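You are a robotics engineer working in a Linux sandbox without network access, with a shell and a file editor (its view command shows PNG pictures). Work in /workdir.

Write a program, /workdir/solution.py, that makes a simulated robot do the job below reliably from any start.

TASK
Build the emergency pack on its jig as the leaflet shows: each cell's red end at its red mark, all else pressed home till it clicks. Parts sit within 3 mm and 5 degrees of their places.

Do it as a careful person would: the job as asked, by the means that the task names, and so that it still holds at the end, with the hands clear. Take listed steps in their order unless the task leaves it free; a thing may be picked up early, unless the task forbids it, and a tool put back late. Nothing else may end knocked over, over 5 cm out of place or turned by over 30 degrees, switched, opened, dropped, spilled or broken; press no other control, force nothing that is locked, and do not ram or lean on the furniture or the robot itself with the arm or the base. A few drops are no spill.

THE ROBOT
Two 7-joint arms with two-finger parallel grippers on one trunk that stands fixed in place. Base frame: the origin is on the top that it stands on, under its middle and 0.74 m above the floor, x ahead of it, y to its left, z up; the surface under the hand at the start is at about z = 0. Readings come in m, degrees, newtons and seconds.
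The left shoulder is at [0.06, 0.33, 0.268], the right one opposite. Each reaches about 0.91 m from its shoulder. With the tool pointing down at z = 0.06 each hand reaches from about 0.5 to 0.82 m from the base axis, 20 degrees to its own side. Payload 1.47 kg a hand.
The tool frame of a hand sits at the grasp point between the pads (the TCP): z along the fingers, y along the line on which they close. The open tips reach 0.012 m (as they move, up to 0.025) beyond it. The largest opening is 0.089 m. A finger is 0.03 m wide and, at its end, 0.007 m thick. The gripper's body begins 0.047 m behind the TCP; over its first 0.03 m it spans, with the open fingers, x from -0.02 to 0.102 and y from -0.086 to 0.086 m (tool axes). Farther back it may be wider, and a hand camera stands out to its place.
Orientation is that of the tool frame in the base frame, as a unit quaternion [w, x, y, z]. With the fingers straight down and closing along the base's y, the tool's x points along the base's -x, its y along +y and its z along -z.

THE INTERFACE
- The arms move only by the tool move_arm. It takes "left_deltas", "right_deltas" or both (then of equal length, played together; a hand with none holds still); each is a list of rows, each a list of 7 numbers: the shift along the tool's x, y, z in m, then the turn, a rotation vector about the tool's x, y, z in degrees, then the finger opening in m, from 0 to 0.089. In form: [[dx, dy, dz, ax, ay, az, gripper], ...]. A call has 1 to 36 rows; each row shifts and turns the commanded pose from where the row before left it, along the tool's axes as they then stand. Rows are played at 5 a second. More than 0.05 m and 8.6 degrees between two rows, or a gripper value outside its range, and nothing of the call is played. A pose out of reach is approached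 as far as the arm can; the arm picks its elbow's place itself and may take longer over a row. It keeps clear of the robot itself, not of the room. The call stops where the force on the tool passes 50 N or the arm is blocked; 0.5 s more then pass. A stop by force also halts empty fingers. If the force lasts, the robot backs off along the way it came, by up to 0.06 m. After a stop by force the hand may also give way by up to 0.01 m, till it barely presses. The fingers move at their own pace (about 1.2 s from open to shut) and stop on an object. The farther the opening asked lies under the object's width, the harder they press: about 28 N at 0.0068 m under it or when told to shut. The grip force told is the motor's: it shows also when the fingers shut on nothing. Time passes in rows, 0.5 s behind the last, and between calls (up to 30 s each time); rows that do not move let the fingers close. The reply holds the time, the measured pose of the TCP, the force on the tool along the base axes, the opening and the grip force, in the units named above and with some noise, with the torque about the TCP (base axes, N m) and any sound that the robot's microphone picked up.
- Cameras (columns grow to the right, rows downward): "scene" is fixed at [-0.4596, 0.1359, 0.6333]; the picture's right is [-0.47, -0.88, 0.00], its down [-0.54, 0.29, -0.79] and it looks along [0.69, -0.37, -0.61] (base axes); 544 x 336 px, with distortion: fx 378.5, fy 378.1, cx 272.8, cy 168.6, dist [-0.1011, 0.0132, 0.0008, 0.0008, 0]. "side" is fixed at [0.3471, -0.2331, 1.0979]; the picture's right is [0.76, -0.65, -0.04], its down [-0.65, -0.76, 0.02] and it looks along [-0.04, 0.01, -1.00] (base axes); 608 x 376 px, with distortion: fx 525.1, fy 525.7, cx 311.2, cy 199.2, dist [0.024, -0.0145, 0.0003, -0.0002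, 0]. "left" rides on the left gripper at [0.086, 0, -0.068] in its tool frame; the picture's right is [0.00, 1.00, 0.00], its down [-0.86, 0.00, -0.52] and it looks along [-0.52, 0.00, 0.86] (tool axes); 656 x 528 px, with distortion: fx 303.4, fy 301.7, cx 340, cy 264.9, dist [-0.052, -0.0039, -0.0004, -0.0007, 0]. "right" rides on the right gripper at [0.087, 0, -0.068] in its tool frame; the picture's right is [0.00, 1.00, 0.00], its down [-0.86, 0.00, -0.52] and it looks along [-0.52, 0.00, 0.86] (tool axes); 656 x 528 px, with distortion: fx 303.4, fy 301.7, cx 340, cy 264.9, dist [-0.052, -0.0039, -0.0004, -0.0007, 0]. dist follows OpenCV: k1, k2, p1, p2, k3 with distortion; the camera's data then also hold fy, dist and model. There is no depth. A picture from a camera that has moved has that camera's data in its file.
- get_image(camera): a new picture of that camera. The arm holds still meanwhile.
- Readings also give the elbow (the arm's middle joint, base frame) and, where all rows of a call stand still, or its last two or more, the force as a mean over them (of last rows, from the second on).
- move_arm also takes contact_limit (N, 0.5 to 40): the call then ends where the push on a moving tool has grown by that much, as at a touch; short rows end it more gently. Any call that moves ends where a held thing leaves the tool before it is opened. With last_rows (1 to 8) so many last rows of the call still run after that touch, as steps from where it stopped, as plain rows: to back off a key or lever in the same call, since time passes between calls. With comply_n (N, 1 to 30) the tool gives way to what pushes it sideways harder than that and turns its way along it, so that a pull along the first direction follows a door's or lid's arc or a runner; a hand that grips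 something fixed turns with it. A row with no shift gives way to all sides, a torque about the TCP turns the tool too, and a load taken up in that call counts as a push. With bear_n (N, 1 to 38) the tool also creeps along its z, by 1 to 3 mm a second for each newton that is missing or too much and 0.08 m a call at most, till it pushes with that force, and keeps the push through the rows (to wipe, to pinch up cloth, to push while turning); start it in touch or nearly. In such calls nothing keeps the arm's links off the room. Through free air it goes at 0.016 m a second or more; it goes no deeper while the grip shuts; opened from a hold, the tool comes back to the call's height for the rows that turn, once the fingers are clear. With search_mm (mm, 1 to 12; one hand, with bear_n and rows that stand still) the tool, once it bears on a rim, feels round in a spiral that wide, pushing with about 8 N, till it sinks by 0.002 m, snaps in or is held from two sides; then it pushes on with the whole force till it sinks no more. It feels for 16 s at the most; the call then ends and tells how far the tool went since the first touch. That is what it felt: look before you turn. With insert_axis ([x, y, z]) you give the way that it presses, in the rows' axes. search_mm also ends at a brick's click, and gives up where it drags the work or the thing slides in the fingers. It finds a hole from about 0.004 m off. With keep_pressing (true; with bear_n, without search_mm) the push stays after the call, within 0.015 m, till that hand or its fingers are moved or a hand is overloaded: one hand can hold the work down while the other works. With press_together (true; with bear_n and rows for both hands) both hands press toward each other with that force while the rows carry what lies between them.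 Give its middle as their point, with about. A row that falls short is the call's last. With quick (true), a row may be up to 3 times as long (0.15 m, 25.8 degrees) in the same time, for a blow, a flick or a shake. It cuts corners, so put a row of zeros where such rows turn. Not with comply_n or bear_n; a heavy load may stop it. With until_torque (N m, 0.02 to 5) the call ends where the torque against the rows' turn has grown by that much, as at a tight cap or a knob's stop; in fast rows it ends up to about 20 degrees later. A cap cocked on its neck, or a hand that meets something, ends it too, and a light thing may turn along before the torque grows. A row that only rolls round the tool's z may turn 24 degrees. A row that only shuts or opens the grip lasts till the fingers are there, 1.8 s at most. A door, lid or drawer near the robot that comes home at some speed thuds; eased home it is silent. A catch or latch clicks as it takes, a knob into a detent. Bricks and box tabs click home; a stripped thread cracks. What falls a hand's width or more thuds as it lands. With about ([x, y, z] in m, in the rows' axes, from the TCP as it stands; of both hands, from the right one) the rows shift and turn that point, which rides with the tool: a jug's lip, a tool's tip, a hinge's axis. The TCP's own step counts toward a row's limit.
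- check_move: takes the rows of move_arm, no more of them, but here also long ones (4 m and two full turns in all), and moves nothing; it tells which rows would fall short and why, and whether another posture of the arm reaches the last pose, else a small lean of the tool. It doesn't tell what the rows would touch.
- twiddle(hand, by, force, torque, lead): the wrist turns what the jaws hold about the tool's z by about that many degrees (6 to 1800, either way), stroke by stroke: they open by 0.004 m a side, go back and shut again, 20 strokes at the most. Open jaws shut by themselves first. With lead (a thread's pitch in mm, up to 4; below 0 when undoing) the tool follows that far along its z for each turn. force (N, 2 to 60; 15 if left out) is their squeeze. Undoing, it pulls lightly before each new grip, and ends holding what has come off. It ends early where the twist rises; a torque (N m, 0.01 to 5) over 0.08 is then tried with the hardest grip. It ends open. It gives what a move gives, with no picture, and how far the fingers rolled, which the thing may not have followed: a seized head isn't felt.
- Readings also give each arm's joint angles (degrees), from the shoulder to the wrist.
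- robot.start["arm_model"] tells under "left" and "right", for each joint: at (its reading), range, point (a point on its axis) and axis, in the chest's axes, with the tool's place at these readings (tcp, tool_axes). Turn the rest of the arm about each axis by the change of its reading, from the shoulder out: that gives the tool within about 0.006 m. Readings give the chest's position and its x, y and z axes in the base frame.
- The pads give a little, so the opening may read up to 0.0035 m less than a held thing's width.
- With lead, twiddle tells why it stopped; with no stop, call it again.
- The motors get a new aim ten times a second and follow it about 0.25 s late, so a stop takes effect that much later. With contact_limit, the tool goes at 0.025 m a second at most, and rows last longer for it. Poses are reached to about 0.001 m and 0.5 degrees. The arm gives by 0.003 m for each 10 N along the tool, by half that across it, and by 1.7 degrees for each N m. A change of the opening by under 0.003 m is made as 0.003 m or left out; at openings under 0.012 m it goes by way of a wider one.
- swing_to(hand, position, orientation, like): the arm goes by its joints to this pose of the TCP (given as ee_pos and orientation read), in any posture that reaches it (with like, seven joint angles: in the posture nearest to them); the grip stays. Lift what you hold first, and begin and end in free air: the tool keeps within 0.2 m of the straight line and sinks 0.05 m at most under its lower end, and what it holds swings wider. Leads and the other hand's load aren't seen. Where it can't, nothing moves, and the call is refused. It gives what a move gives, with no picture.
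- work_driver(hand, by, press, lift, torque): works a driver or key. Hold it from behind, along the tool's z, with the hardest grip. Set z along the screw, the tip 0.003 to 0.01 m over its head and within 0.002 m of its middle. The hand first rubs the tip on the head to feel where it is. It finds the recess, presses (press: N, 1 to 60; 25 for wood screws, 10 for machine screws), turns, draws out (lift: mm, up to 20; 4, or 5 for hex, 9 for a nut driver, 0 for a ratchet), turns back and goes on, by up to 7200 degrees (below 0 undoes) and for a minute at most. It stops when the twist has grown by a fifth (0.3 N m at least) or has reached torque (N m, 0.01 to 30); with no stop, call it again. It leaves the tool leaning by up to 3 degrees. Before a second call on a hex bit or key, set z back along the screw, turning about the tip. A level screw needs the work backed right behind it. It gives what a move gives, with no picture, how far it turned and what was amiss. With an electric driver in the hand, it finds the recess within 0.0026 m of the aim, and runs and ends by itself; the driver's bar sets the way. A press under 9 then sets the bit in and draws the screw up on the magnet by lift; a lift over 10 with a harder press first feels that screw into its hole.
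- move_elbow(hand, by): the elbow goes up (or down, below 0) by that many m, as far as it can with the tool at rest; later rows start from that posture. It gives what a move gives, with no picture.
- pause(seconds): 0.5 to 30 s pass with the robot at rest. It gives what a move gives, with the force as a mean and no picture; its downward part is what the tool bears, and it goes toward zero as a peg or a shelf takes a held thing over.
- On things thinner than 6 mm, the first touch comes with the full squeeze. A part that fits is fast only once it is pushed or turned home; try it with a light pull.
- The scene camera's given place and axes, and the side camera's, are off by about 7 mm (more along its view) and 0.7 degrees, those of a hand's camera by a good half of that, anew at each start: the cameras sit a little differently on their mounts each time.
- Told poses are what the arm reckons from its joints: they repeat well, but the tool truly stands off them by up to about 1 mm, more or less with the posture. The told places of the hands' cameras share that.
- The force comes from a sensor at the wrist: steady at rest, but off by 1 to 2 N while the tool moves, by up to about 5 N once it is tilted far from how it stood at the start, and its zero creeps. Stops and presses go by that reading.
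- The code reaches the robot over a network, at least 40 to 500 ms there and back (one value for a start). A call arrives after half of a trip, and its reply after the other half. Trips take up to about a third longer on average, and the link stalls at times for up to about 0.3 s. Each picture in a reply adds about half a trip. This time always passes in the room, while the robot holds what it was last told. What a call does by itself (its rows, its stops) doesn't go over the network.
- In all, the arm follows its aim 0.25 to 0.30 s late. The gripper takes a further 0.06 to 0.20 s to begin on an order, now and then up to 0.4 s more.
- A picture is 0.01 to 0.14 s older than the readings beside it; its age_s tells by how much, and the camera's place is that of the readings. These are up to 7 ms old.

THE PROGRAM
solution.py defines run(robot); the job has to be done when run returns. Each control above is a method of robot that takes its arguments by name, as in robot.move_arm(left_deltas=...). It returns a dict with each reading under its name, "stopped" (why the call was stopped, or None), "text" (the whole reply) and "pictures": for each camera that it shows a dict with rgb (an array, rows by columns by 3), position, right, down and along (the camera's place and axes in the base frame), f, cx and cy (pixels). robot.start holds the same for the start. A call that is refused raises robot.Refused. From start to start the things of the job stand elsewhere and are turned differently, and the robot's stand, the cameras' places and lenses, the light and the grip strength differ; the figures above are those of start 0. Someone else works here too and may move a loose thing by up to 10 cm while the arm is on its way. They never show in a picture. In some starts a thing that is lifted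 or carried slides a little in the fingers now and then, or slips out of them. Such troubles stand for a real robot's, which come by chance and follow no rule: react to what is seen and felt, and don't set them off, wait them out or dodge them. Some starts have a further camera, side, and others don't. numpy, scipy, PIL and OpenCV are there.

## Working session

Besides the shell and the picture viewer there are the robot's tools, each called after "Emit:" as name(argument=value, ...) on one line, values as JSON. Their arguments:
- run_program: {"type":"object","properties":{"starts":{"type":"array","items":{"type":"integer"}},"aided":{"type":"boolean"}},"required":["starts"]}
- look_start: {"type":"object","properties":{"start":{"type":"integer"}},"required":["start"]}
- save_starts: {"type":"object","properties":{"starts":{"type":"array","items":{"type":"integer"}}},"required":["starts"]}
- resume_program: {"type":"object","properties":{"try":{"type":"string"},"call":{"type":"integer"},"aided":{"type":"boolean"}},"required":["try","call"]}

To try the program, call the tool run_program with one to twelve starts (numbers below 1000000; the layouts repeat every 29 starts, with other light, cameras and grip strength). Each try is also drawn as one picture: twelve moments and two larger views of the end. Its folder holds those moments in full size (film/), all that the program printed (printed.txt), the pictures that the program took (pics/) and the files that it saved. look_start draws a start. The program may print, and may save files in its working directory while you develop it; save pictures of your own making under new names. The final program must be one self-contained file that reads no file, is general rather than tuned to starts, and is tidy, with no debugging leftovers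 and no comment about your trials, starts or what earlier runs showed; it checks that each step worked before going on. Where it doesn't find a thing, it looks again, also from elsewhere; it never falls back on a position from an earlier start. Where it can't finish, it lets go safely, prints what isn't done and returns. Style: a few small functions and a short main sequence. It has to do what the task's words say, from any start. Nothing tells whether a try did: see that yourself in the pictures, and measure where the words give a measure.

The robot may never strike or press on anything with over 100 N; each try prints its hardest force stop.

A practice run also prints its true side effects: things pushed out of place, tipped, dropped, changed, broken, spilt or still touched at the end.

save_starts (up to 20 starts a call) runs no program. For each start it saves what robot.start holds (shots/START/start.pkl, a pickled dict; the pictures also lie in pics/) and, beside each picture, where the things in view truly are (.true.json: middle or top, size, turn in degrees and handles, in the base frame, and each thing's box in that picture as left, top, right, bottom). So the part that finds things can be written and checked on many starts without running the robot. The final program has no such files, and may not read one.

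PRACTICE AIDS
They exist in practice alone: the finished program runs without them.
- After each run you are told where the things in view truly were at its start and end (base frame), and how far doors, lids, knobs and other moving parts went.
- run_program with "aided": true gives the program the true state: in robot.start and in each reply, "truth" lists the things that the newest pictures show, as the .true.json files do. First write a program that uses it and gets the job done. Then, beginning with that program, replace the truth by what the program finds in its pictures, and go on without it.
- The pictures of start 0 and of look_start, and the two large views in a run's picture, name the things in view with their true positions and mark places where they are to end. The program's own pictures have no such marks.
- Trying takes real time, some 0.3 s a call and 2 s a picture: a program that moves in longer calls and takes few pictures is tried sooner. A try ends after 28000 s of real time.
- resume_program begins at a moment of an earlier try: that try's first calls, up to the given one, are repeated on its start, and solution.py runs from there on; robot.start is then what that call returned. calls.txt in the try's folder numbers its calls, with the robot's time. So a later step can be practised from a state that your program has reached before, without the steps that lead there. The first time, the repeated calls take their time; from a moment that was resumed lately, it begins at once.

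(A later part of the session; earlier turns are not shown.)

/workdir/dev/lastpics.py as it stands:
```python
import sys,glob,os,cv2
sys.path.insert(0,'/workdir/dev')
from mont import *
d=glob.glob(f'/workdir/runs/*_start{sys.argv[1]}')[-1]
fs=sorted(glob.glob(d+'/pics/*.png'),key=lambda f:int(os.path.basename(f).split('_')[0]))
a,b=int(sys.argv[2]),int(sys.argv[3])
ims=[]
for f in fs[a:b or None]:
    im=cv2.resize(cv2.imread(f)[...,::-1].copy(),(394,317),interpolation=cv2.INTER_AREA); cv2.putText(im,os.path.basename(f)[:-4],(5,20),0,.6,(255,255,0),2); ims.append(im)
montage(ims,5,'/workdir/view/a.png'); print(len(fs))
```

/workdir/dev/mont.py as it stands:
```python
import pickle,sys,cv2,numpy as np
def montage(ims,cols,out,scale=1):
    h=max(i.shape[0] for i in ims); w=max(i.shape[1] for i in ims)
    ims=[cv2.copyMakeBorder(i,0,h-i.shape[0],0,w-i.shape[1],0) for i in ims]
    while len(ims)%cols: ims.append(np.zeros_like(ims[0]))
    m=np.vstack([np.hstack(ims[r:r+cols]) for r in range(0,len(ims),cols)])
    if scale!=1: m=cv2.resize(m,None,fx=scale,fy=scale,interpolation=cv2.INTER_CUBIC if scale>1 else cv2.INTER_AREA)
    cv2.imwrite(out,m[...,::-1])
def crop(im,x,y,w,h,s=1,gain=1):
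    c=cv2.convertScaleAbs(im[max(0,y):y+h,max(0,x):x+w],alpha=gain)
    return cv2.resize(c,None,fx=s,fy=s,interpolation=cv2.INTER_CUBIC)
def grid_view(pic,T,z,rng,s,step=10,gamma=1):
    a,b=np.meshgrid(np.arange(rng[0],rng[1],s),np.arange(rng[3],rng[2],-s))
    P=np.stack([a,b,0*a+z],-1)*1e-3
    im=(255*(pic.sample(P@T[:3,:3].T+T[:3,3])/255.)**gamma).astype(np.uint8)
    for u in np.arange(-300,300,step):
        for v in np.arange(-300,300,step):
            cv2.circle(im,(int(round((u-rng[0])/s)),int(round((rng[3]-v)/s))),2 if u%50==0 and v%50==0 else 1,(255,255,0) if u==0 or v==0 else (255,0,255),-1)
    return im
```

View /workdir/view/b.png

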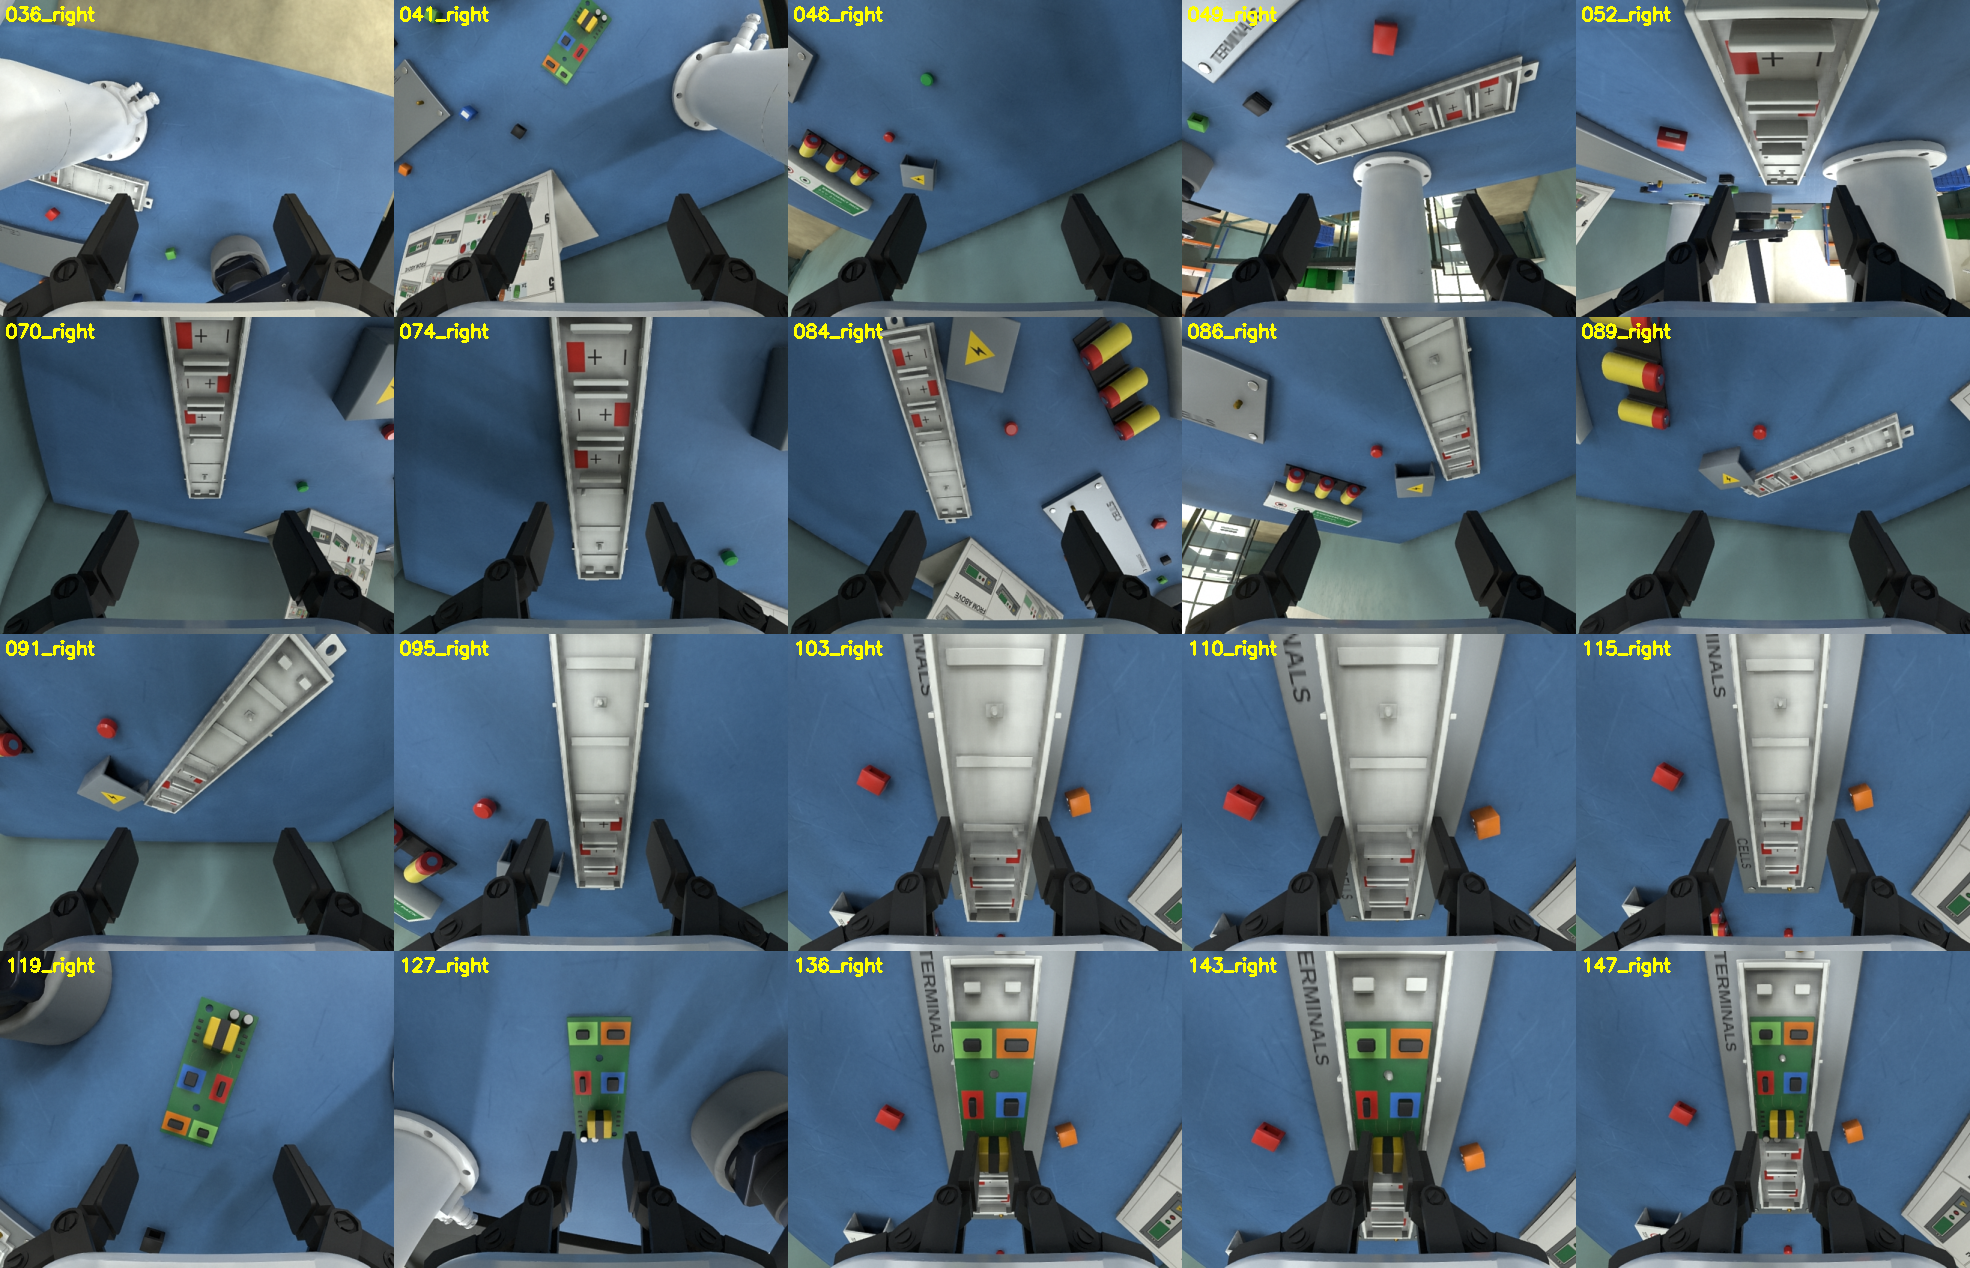

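View /workdir/view/a.png

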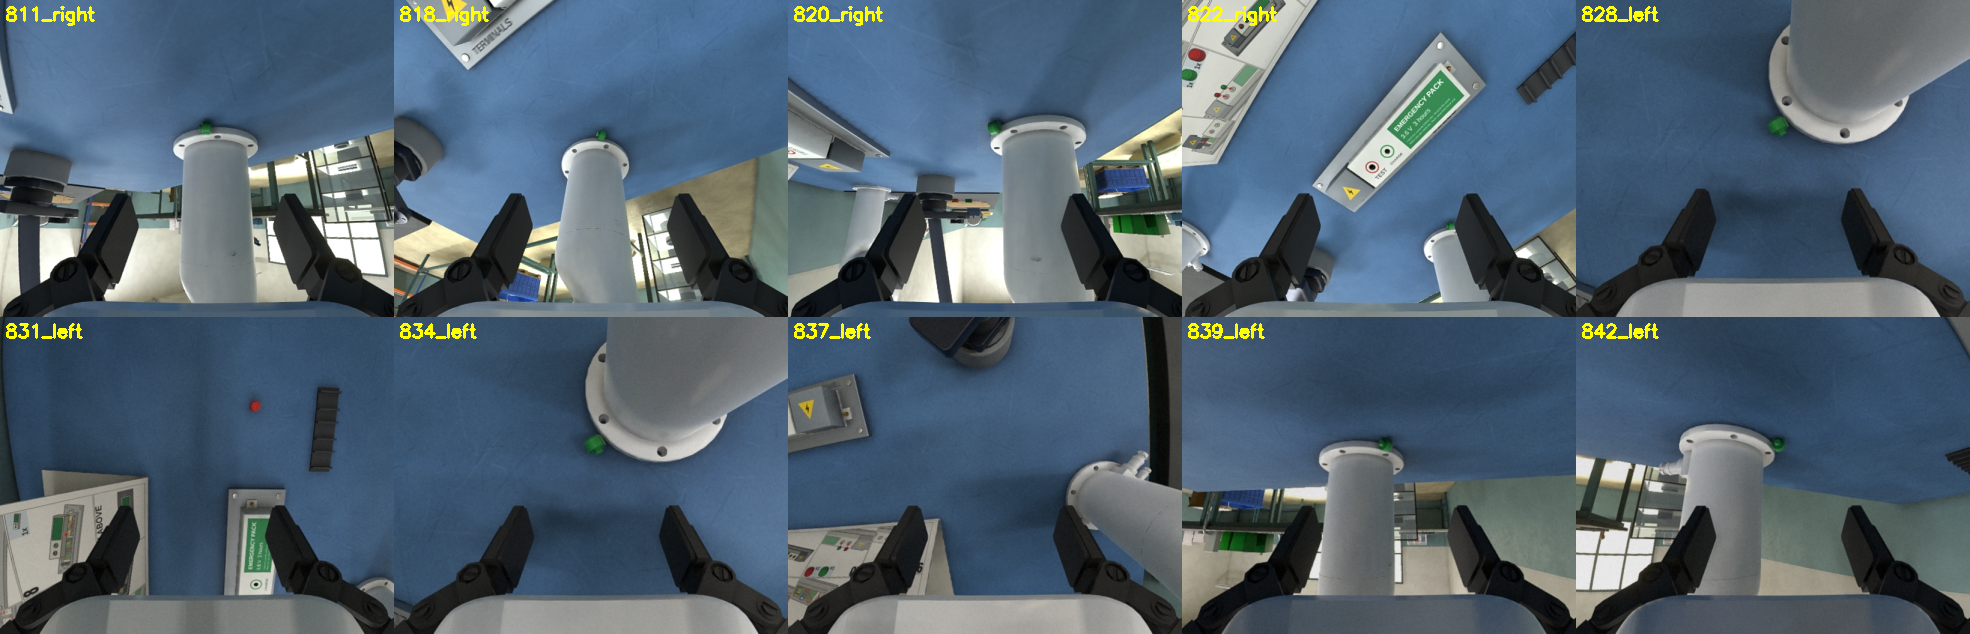

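```bash
cd /workdir && cat src/c_kin.py src/d_arm.py
```

```text
# ---------------------------------------------------------------- kinematics and clearance

class Chain:
    """The kinematics of one arm, for many postures at once."""

    def __init__(self, model, chest):
        self.at, self.limits = np.radians(model['at']), np.radians(model['range'])
        self.points = np.array(model['point']) + chest
        self.axes = np.array(model['axis']) / np.linalg.norm(model['axis'], axis=1)[:, None]
        self.skews = np.array([np.cross(np.eye(3), a) for a in self.axes])
        self.tcp = np.array(model['tcp']) + chest
        self.tool = Rotation.from_matrix(np.transpose(model['tool_axes'])).as_matrix()
        self.foot, self.sense = self.points[0, :2], np.sign(self.axes[0, 2])

    def forward(self, q):
        """Tool poses, joint places and joint axes."""
        angles = np.atleast_2d(q) - self.at
        R, t, places, axes = np.eye(3), np.zeros((len(angles), 3)), [], []
        for a, point, axis, K in zip(angles.T[..., None, None], self.points, self.axes, self.skews):
            places.append(R @ point + t)
            R = R @ (np.eye(3) + np.sin(a) * K + (1 - np.cos(a)) * (K @ K))
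            axes.append(R @ axis)
            t = places[-1] - R @ point
        T = np.tile(np.eye(4), (len(angles), 1, 1))
        T[:, :3, :3], T[:, :3, 3] = R @ self.tool, R @ self.tcp + t
        return T, np.stack(places, 1), np.stack(axes, 1)

    def plain_posture(self, T):
        """A first guess for each pose, with the elbow up."""
        azimuth = np.arctan2(*(T[:, :2, 3] - .25 * T[:, :2, 2] - self.foot).T[::-1])
        roll = (np.arctan2(-T[:, 0, 1], T[:, 1, 1]) - azimuth) % (2 * np.pi) - np.pi
        q = np.tile(np.radians([0, 10, 0, 120, 0, 50, 0]), (len(T), 1))
        q[:, 0], q[:, 6] = self.sense * azimuth, -self.sense * roll
        return q

    def solve(self, T, near=None):
        """Joint angles for the poses T, and which of them are reached."""
        T = np.reshape(T, (-1, 4, 4))
        q = self.plain_posture(T) if near is None else np.zeros((len(T), 7)) + near
        for step in range(40 if near is None else 14):
            now, places, axes = self.forward(q)
            twist = Rotation.from_matrix(T[:, :3, :3] @ now[:, :3, :3].transpose(0, 2, 1)).as_rotvec()
            error = np.c_[T[:, :3, 3] - now[:, :3, 3], .2 * twist]
            J = np.concatenate([np.cross(axes, now[:, None, :3, 3] - places), .2 * axes], 2)
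            weight, aim = np.zeros_like(q), np.clip(q, -2.5, 2.5)
            if near is None and step < 32:
                weight[:, 2], aim[:, 2], weight[:, 6] = 1e-5, 0, 1e-4 * (abs(q[:, 6]) > 2.5)
            H = J @ J.transpose(0, 2, 1) + np.eye(7) * (weight[:, None] + (1e-3 if step < 6 else 3e-5))
            dq = np.linalg.solve(H, J @ error[..., None] + (weight * (aim - q))[..., None])[..., 0]
            dq /= np.maximum(1, abs(dq).max(1) / .3)[:, None]
            q = np.clip(q + dq, self.limits[:, 0] + .05, self.limits[:, 1] - .05)
        return q, np.linalg.norm(error, axis=1) < 3e-4

    def strain(self, q):
        """How awkward postures are: joints near their ends, a twisted or straight elbow, a reach behind the pole."""
        room = np.minimum(q - self.limits[:, 0], self.limits[:, 1] - q)
        wanted = np.radians([20, 20, 20, 12, 20, 20, 40])
        return (3 * (np.maximum(0, 1 - room / wanted) ** 2).sum(1) + q[:, 2] ** 2 + 2 * np.maximum(0, .8 - q[:, 3])
                + 4 * np.maximum(0, q[:, 0] - 1.7))


def tip_reach(opening):
    """How far the fingertips stand beyond the TCP at an opening."""
    return np.sqrt(.05 ** 2 - (opening / 2 - .011) ** 2) - .0253


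def hand_balls(opening):
    """The hand as balls (x, y, z, radius) in the tool frame."""
    half, tip = opening / 2 / MM, tip_reach(opening) / MM
    side = [(x, half + y, tip - z, 0) for x in (-15, 15) for y in (0, 6.5) for z in (0, 28)]
    side += [(x, half + 3.25, tip - 3.25, 3.25) for x in np.linspace(-11.75, 11.75, 6)]
    side += [(x, half + 3.25, tip - z, 3.25) for x in (-11.75, 11.75) for z in (8, 13, 18, 23)]
    side += [(x, half + 8, tip - z, 4) for x in (-5, 5) for z in (10, 17, 24)]
    side += [(0, half + 9, tip - 46, 15), (0, half + 24, tip - 60, 14), (0, 41 + .72 * half, -42 - .55 * half, 15),
             (0, 30, -66, 28), (0, 22, -100, 34), (-44, 7, -90, 17), (-44, 7, -107, 17)]
    middle = [(0, 0, -66, 27), (0, 0, -135, 44), (0, 10, -170, 47), (0, 0, -215, 44), (0, 0, -255, 44),
              (95, 0, -81, 20), (72, 0, -99, 10), (52, 0, -112, 10)]
    return np.array(side + [(x, -y, z, r) for x, y, z, r in side] + middle) * MM


@functools.cache
def hand_kind(millimetres):
    """The hand as its camera sees it: the pads exactly, the rest generously."""
    half, tip = millimetres / 2, tip_reach(millimetres * MM) / MM
    pad = [(x * side, half + y, tip - z) for side in (-1, 1) for y in (0, 6.5) for x, z in ((13, 0), (15, 2), (15, 39))]
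    links = [(x * side, y, z) for side in (-1, 1) for x, y, z in (
        (9, half + 5, tip - 6), (9, half + 13, tip - 6), (17, half + 1, tip - 36), (17, half + 24, tip - 36),
        (17, half - 8, tip - 55), (22, 0, -50), (22, 62 + .72 * half, -45))]
    pieces = [(colour, np.multiply(points, (1, side, 1))) for colour, points in (('black', pad), ('hidden', links))
              for side in (-1, 1)]
    return Kind('hand', 'black', [box('hidden', (-30, 34), (-70, 70), (-130, -44)), *pieces])


# The ends of the open fingers before a light ground, in the tool frame.
FINGERS = Thing(Kind('fingers', 'black', [
    patch('white', (-900, 900), (-900, 900), 100), box('hidden', (-30, 34), (-90, 90), (-60, -32)),
    *[box('black', x, np.multiply(side, y), (-40, z)) for side in (-1, 1) for x, y, z in (
        ((-13, 15), (46.4, 52.05), 11.35), ((-14.25, 12), (44.35, 47), 11.3), ((-9, 9), (47, 57.5), 0))]]), np.eye(4))


def arm_balls(places, axes):
    """The arm as balls, from its joint places and axes: (postures, balls, 4). The first five are its upper part."""
    shoulder, elbow, wrist = places[:, 1], places[:, 3], places[:, 5]
    upper, fore = places[:, 2] - shoulder, axes[:, 4] * ((elbow - wrist) * axes[:, 4]).sum(1, keepdims=True)
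    aside = axes * np.sign(axes[0, 0, 2])  # the arms are mirror images of each other
    centres = [shoulder + s * upper + out * aside[:, 1] for s, out in ((0, .065), (.3, .06))]
    centres += [shoulder + s * upper for s in (.3, .55, .8)]
    centres += [elbow - out * aside[:, 3] for out in (0, .065)]
    centres += [wrist + s * fore - out * aside[:, 3] for s, out in ((.9, .065), (.85, 0), (.68, 0), (.51, 0))]
    centres += [wrist + s * fore - out * aside[:, 5] for s, out in ((.34, .015), (.17, .045), (0, .045), (0, 0))]
    return np.pad(np.stack(centres, 1), ((0, 0), (0, 0), (0, 1)), constant_values=.056)


Block = collections.namedtuple('Block', 'into half rounding middle extent')


def block(T, half, rounding=0.):
    """An obstacle: a box of these half sizes at T, grown by a radius."""
    return Block(inverse(T), np.array(half, float), rounding, T[:3, 3], abs(T[:3, :3]) @ half + rounding)


TOP = block(shift(z=-1), (5, 5, 1))
CLUTTER = block(shift(z=-.975), (5, 5, 1))  # the layer in which a part may lie unseen


def balls_at(points):
    """Points as single balls without a radius."""
    return np.pad(np.reshape(points, (-1, 1, 3)), ((0, 0), (0, 0), (0, 1)))


def clearance(balls, blocks, ample=.04):
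    """The least distance between the balls of each posture and the obstacles, as far as it is under ample."""
    least = np.full(len(balls), ample)
    low, high = (balls[..., :3] - balls[..., 3:]).min(1) - ample, (balls[..., :3] + balls[..., 3:]).max(1) + ample
    for into, half, rounding, middle, extent in blocks:
        near = ((low < middle + extent) & (high > middle - extent)).all(1)
        if near.any():
            d = abs(moved(into, balls[near, :, :3])) - half
            distance = np.linalg.norm(np.maximum(d, 0), axis=2) + np.minimum(d.max(2), 0)
            least[near] = np.minimum(least[near], (distance - balls[near, :, 3]).min(1) - rounding)
    return least


def blocked(eye, rays, blocks):
    """Which unit rays from a point meet an obstacle before they meet the bench."""
    met, lengths = np.zeros(len(rays), bool), -eye[2] / np.minimum(rays[:, 2:], -.01)
    for into, half, rounding, *_ in blocks:
        start, ways = moved(into, eye), rays @ into[:3, :3].T
        if half[:2].any():
            met |= crosses(start, ways, -half - .006, half + .006)
        else:
            passing = start[2] - ways[:, 2] * (ways[:, :2] @ start[:2]) / (1.000001 - ways[:, 2] ** 2)
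            toward = np.clip(passing, -half[2], half[2])[:, None] * (0, 0, 1) - start
            nearest = start + ways * np.clip((ways * toward).sum(1, keepdims=True), 0, lengths)
            met |= np.linalg.norm(nearest - np.clip(nearest, -half, half), axis=1) < .85 * rounding
    return met


def stand_blocks(feet):
    """The robot's fixed pieces: the camera pole and the feet of the arms."""
    blocks = [block(shift(z=.02), (0, 0, .02), .057), block(shift(-.02, 0, .1), (.085, .018, .005), .009),
              block(shift(-.077, 0, .1), (0, 0, 0), .043), block(shift(-.08, 0, .41) @ turn(y=-14), (0, 0, .32), .022)]
    for x, y in feet:
        blocks += [block(shift(x, y, .14), (0, 0, .14), .063), block(shift(x - .07, y, .04), (.02, .015, .01), .015)]
    return blocks


# ---------------------------------------------------------------- the arms

OPEN = .089
SLACK = .012  # how much wider than a part the fingers are opened
GROWTH = np.reshape([.03, .04, .015], (3, 1, 1))  # the clearance gained per radian from a swing's ends, by group


class Arm:
    """One arm with its gripper and camera. While it holds a thing, held is that thing's pose in the tool frame.

    The camera sits off its mount by correction, and the joints stand off their readings by errors.
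    """

    def __init__(self, robot, name, bench):
        self.robot, self.name, self.bench = robot, name, bench
        self.chain = Chain(robot.start['arm_model'][name], np.array(robot.start['chest position']))
        self.opening, self.rest, self.correction, self.errors = OPEN, None, np.eye(4), np.zeros(7)
        self.load = self.held = self.holding = None
        self.trail, self.refused, self.stops = [], [], 0
        self.read(robot.start)
        self.aim = self.pose
        self.mount = inverse(self.pose) @ Picture(robot.start['pictures'][name]).camera

    def true(self, pose, q):
        """Where the tool truly is when it is told to be at a pose, in a posture."""
        true, told = self.chain.forward([q + self.errors, q])[0]
        return true @ inverse(told) @ pose

    def read(self, reply):
        w, x, y, z = reply[self.name + '_orientation']
        told, self.q = shift(*reply[self.name + '_ee_pos']), np.radians(reply[self.name + '_joint angles'])
        told[:3, :3] = Rotation.from_quat([x, y, z, w]).as_matrix()
        self.pose = self.true(told, self.q)
        self.width, self.squeeze = reply[self.name + '_opening'], reply[self.name + '_grasp_force']
        self.force = np.array(reply[self.name + '_ft_force'])  #dev
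        self.bench.clicked |= any(sound in str(reply.get('heard')) for sound in ('snap', 'click'))
        return reply

    def check_load(self):
        if self.load and (self.width < self.holding[0] - 4 * MM or self.squeeze < .2 * self.holding[1]):
            thing, self.load = self.load, None
            thing.pose, thing.stray = self.pose @ self.held, True
            thing.pose[2, 3] = .01
            self.bench.loose.append(thing)
            raise Trouble(f'the {thing.kind.name} slipped out of the fingers')

    def above(self, tool):
        return self.pose[2, 3] - tool[2, 3]

    @property
    def other(self):
        return next(arm for arm in self.bench.arms if arm is not self)

    @property
    def parked(self):
        return abs(self.q - self.rest).max() < .3

    @property
    def carried(self):
        """Points round the held thing, in the tool frame."""
        return moved(self.held, self.load.kind.shape.frame(count=7)) if self.load else np.zeros((0, 3))

    def picture(self):
        picture = Picture(self.robot.get_image(camera=self.name)['pictures'][self.name])
        self.pose = self.true(picture.camera @ inverse(self.mount), self.q)
        picture.camera = self.pose @ self.mount @ self.correction
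        self.bench.dress(picture, self)
        log_picture(self, picture)  #dev
        return picture

    def balls(self, q, opening, points=np.zeros((0, 3))):
        """The hand, with further points in its frame, and the links as balls in the base frame, for each posture."""
        T, places, axes = self.chain.forward(q)
        hand = np.r_[hand_balls(opening), np.c_[points, np.zeros(len(points))]]
        centres = hand[:, :3] @ T[:, :3, :3].transpose(0, 2, 1) + T[:, None, :3, 3]
        hand = np.concatenate([centres, np.broadcast_to(hand[:, 3:], centres.shape[:2] + (1,))], 2)
        return hand, arm_balls(places, axes)

    def blocks(self, q):
        """The arm in a posture as obstacles."""
        balls = np.concatenate(self.balls(q, self.opening), 1)[0]
        return [block(shift(*ball[:3]), (0, 0, 0), ball[3] + .022) for ball in balls if ball[3] > .014]

    def obstacles(self):
        """What a moving arm has to keep clear of, in groups."""
        things = [thing.block() for thing in self.bench.things]
        return [CLUTTER], things, self.bench.fixed + self.other.blocks(self.other.q)

    def rooms(self, q, groups, opening, points=np.zeros((0, 3))):
        """The clearance of postures from each group of obstacles and from the upper arm; the links need less."""
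        hand, links = self.balls(q, opening, points)
        own = (np.linalg.norm(hand[:, :, None, :3] - links[:, None, :5, :3], axis=3) - hand[:, :, 3:] - .05).min((1, 2))
        return np.min([(own, clearance(hand, each), 2.5 * clearance(links[:, 4:], each, .016)) for each in groups], 1)

    def room(self, q, blocks, opening):
        return self.rooms(q, [blocks], opening)[0]

    def costs(self, poses, opening, things, lift=0., margin=0.):
        """Postures this high over tool poses, and how awkward each pose is: infinitely, if it cannot be taken.

        After failures the costs are shuffled a little, so that the next attempt goes another way.
        """
        low, ok = self.chain.solve(poses)
        q, cost = low.copy(), np.full(len(low), np.inf)
        if lift and ok.any():
            q[ok], ok[ok.copy()] = self.chain.solve([self.bench.over(T, lift) for T in np.asarray(poses)[ok]], low[ok])
        if ok.any():
            blocks = self.bench.fixed + self.other.blocks(self.other.rest)
            fixed = np.min([self.room(each[ok], blocks, opening) for each in ([low, q] if lift else [q])], 0)
            pieces = [piece for thing in things for piece in thing.pieces()]
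            near = np.min([self.room(low[ok], pieces, width) for width in (opening, max(0, opening - SLACK))], 0)
            tight = 1.5 * np.maximum(0, 1 - fixed / .04) ** 2 + 2.5 * np.maximum(0, 1 - near / .005) ** 2
            free = (fixed > .006) & (np.minimum(near, self.room(low[ok], [TOP], opening)) > margin)
            cost[ok] = np.where(free, self.chain.strain(low[ok]) + tight, np.inf)
        for posture in self.refused:
            cost += 5 * (abs(q - posture)[:, :6].max(1) < .2)
        luck = np.random.default_rng(self.bench.failures).random(len(q)) * min(self.bench.failures, 3) / 2
        return q, cost + luck + .3 * self.parked

    def folded(self, ends):
        """Postures between two ends with the hand raised and pointing down, ever more at random."""
        random = np.random.default_rng(self.bench.failures)
        fold = np.radians([-15, 125 - 150 * (self.carried[:, 2].max(initial=.04) - .04)])  # higher with a hanging load
        for spread in np.linspace(0, 1, 100):
            q = ends[0] + (ends[1] - ends[0]) * random.choice([0, 1, random.random()], 7)
            shoulder, elbow = fold + spread * random.uniform(-.6, .6, 2)
            yield np.array([np.clip(q[0] + q[2] + spread * random.uniform(-.9, .9), -3, 3), shoulder, 0, elbow, 0,
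                            np.pi - elbow - shoulder, q[6]])

    def waypoints(self, ends):
        """Postures for a swing to go by: drawn back from either end, then folded. A load is kept low if it can be."""
        tools, distances = self.chain.forward(ends)[0], (.02, .05, .08, .12) if self.load else (.05, .12, .25)
        for far, (q, T) in itertools.product(distances, zip(ends, tools)):
            outward = np.r_[T[:2, 3] - self.chain.foot, .1]
            ways = np.array([(0, 0, 1), -T[:3, 2], outward / np.linalg.norm(outward)])
            yield from itertools.compress(*self.chain.solve([shift(*way * far) @ T for way in ways], q))
        folded = np.array(list(self.folded(ends)))
        if self.load:
            lowered = self.chain.forward(folded[::3])[0]
            lowered[:, 2, 3] = tools[:, 2, 3].max() + .03
            yield from itertools.compress(*self.chain.solve(lowered, folded[::3]))
        yield from folded

    def route(self, goal):
        """Postures that lead to the goal posture through free air, if need be back the way the arm came; or None."""
        return self.search(goal, []) or self.trail and self.search(goal, self.trail[:-13:-1]) or None

    def search(self, goal, back):
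        """Grows paths from the goal and from here, given the postures of a way back, until two of them meet."""
        ends, groups, points = np.array([self.q, goal]), self.obstacles(), self.carried
        least = self.rooms(ends, groups, self.opening, points)[:, None] - .003

        def advance(a, b):
            q = np.linspace(a, b, int(abs(b - a).max() / .025) + 2)
            wanted = np.minimum(.025, (least + GROWTH * abs(q[:, None] - ends).max(2)).min(2))
            free = (self.rooms(q, groups, self.opening, points) > wanted).all(0)
            return b if free.all() else q[max(0, free.argmin() - 6)]

        def grow(tree, q):
            path = min(tree, key=lambda path: np.linalg.norm((path[-1] - q)[:6]) + .05 * len(path))
            path = [*path, advance(path[-1], q)]
            if abs(path[-1] - path[-2]).max() > .05:
                tree.append(path)
            return path

        def shortened(path):
            skip = next((i for i in range(len(path) - 1, 1, -1) if advance(path[0], path[i]) is path[i]), 1)
            return [path[skip], *shortened(path[skip:])] if len(path) > 1 else []

        trees = [[ends[0], *back[:count]] for count in range(len(back) + 1)], [[ends[1]]]
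        for q in itertools.chain([goal], self.waypoints(ends)):
            for side in (1, -1):
                path = grow(trees[::side][0], q)
                rest = grow(trees[::side][1], path[-1])
                if rest[-1] is path[-1]:
                    return shortened((path + rest[-2::-1])[::side])
        return None

    def swing(self, goal):
        """Goes by the joints to a posture, once the other arm is out of the way."""
        if goal is not self.rest:
            self.other.park()
        path = self.route(goal)
        if path is None:
            raise Trouble(f'the {self.name} arm has no free way')
        for station in path:
            self.trail.append(self.q)
            for q in np.linspace(self.q, station, int(abs(station - self.q)[0] / 1.1) + 2)[1:]:
                if abs(q - self.q).max() > .002:
                    self.swing_once(q)

    def swing_once(self, q):
        T = self.chain.forward(q)[0][0]
        x, y, z, w = Rotation.from_matrix(T[:3, :3]).as_quat().tolist()
        try:
            reply = self.read(self.robot.swing_to(hand=self.name, position=T[:3, 3].tolist(), orientation=[w, x, y, z],
                                                  like=np.degrees(q).tolist()))
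        except self.robot.Refused as refusal:
            log('REFUSED', refusal, np.degrees(self.q), np.degrees(q))  #dev
            if abs(q - self.q).max() < .25:
                self.refused.append(q)
                raise Trouble(f'the {self.name} arm was refused: {refusal}')
            self.swing_once((self.q + q) / 2)
            return self.swing_once(q)
        self.aim = self.pose if reply['stopped'] else self.true(T, self.q)
        log_swing(self, q, reply)  #dev
        self.check_load()
        if reply['stopped']:
            self.refused.append(q)
            self.stops += 1
            raise (Trouble if self.stops < 3 else Failure)(f'the {self.name} arm was stopped: {reply["stopped"]}')

    def park(self):
        if not self.parked:
            self.swing(self.rest)

    def play(self, rows, **options):
        reply = self.read(self.robot.move_arm(**{self.name + '_deltas': rows}, **options))
        for row in rows:
            self.aim = self.aim @ shift(*row[:3]) @ turn(*row[3:6])
        log_move(self, rows, options, reply)  #dev
        if reply['stopped'] or 'bear_n' in options or 'out of reach' in reply['text']:
            self.aim = self.pose
        self.check_load()
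        return reply

    def line(self, goal, step=.015, **options):
        """Goes straight to a pose, in rows of about this length."""
        far, angle = gap(self.aim, goal)
        count = min(36, int(max(far / step, angle / 4)) + 1)
        twist = rotation_vector(inverse(self.aim) @ goal) / count
        way = (goal[:3, 3] - self.aim[:3, 3]) / count
        return self.play([[*((self.aim @ turn(*twist * i))[:3, :3].T @ way).tolist(), *twist.tolist(), self.opening]
                          for i in range(count)], **options)

    def rise(self, height, **options):
        return self.line(self.bench.over(self.aim, height), **options)

    def stay(self, rows=1, **options):
        return self.play([[0, 0, 0, 0, 0, 0, self.opening]] * rows, **options)

    def bear(self, force, rows=8, **options):
        """Presses straight down with a force, giving way sideways."""
        axis = -self.pose[2, :3]
        return self.play([[*(axis * .05 * MM).tolist(), 0, 0, 0, self.opening]] * rows, bear_n=force, comply_n=2,
                         insert_axis=axis.tolist(), **options)

    def grip(self, opening):
        if opening != self.opening:
            self.opening = float(opening)
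            self.stay()

    def prepare_grip(self, opening):
        """Sets the opening of the empty hand, after drawing it back if the fingers have no room for that."""
        if opening != self.opening:
            groups, widths = self.obstacles(), np.linspace(self.opening, opening, 4)
            for q in itertools.chain([self.q], self.waypoints([self.q, self.q])):
                if min(self.rooms(q, groups, width).min() for width in widths) > .005:
                    self.swing(q)
                    break
            self.grip(opening)
```

```bash
cd /workdir && ls dev; grep -l check_move dev/*.py; grep -l check_move runs/*/calls.txt | head; cat dev/build.py dev/offline.py
```

```text
base.py
brief.sh
build.py
caleval.py
caleval2.py
calib.py
cam.py
carrystat.py
dims.py
ed.py
explore.py
explore2.py
fing0.py
fing1.py
fingers.pkl
holdtest.py
hooks.py
ideval.py
idexp.py
idtest.py
jigtest.py
kfit.py
kin.py
knobdata.py
knobdata2.py
knobeval.py
knobexp.py
knoblib.py
lastpics.py
lib.py
lint.py
loctest.py
m1.pkl
m1.py
m2.py
m3.py
mont.py
nolog.py
offline.py
oldid.py
plantest.py
prestest.py
prestest2.py
probe.py
refit.py
refus.py
rel.py
seatstat.py
show.sh
sockdata.py
sockview.py
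truth25.py
turntest.py
why.py
why2.py
x1.py
x2.py
x_board.py
x_probe.py
x_upset.py
x_upset2.py
x_wall.py
dev/x_probe.py
runs/040_start147/calls.txt
"""build.py [final] [resume=RUN:CALL] [stop=N] [extra=file]"""
import sys,glob,pickle,zlib,base64,re
opts=dict((a.split('=')+[''])[:2] for a in sys.argv[1:])
s=''.join(open(f).read() for f in sorted(glob.glob('/workdir/src/*.py'))).rstrip()+'\n'
if 'final' in opts:
    s=''.join(l for l in s.splitlines(True) if not l.rstrip().endswith('#dev'))
else:
    if 'extra' in opts: s+='\n\n'+open(opts['extra']).read()
    s+=open('/workdir/dev/hooks.py').read()
    if 'resume' in opts:
        r,c=opts['resume'].split(':'); D=pickle.load(open(glob.glob(f'/workdir/runs/{r}*/dev.pkl')[0],'rb'))
        c=int(c)
        if c not in D['states']:
            g=D['states'][max(k for k in D['states'] if k<=c)] if any(k<=c for k in D['states']) else D['start']
            D['states'][c]=dict([p for p in D['pics'] if p['call']==c][0],seen=g['seen'],bare=g['bare'])
        s+=f"\nDEV['resume'] = {base64.b64encode(zlib.compress(pickle.dumps((int(c),D['states'][int(c)]))))!r}\n"
    if 'maxfail' in opts: s+=f"DEV['maxfail'] = {opts['maxfail']}\n"
    if 'top' in opts: s+=f"DEV['top'] = {opts['top'].split(',')}\n"
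    if 'drop' in opts: s+=f"DEV['drop'] = {opts['drop']!r}\n"
    if 'stop' in opts: s+=f"DEV['stop'] = {opts['stop']}\n"
compile(s,'solution.py','exec')
open('/workdir/solution.py','w').write(s); print(len(s.splitlines()),'lines')
from lib import *
def load(run,name,B):
    f=f'/workdir/runs/{run}/pics/{name}'; d=json.load(open(f+'.json')); d['rgb']=cv2.imread(f+'.png')[...,::-1].copy(); p=Picture(d)
    a=B.arms[name.endswith('right')]; a.pose=p.camera@inverse(a.mount); a.q=a.chain.solve(a.pose)[0][0]; a.other.q=a.other.rest
    p.camera=a.pose@a.mount@a.correction; p.raw=d['rgb']; B.dress(p,a); return p,a
def offline(run):
    st=int(run.split('start')[1]); B=sim_bench(st); B.find_jig(); B.make_room()
    names=sorted((os.path.basename(f)[:-4] for f in glob.glob(f'/workdir/runs/{run}/pics/*.png')),key=lambda n:int(n.split('_')[0])); names=[n for n in names if not n.startswith('000')]
    views=[]
    for n in names[:10]:
        p,a=load(run,n,B); views.append((p,a,a.pose,a.q))
    B.jig.pose=settle(B.jig,[v[0] for v in views],(40,30,20),(20,20,0,0,0,4))[0]; B.fit_arms(views)
    return B,names
```

```bash
cd /workdir && python3 dev/lastpics.py 236 -27 -17
```

```text
114
```

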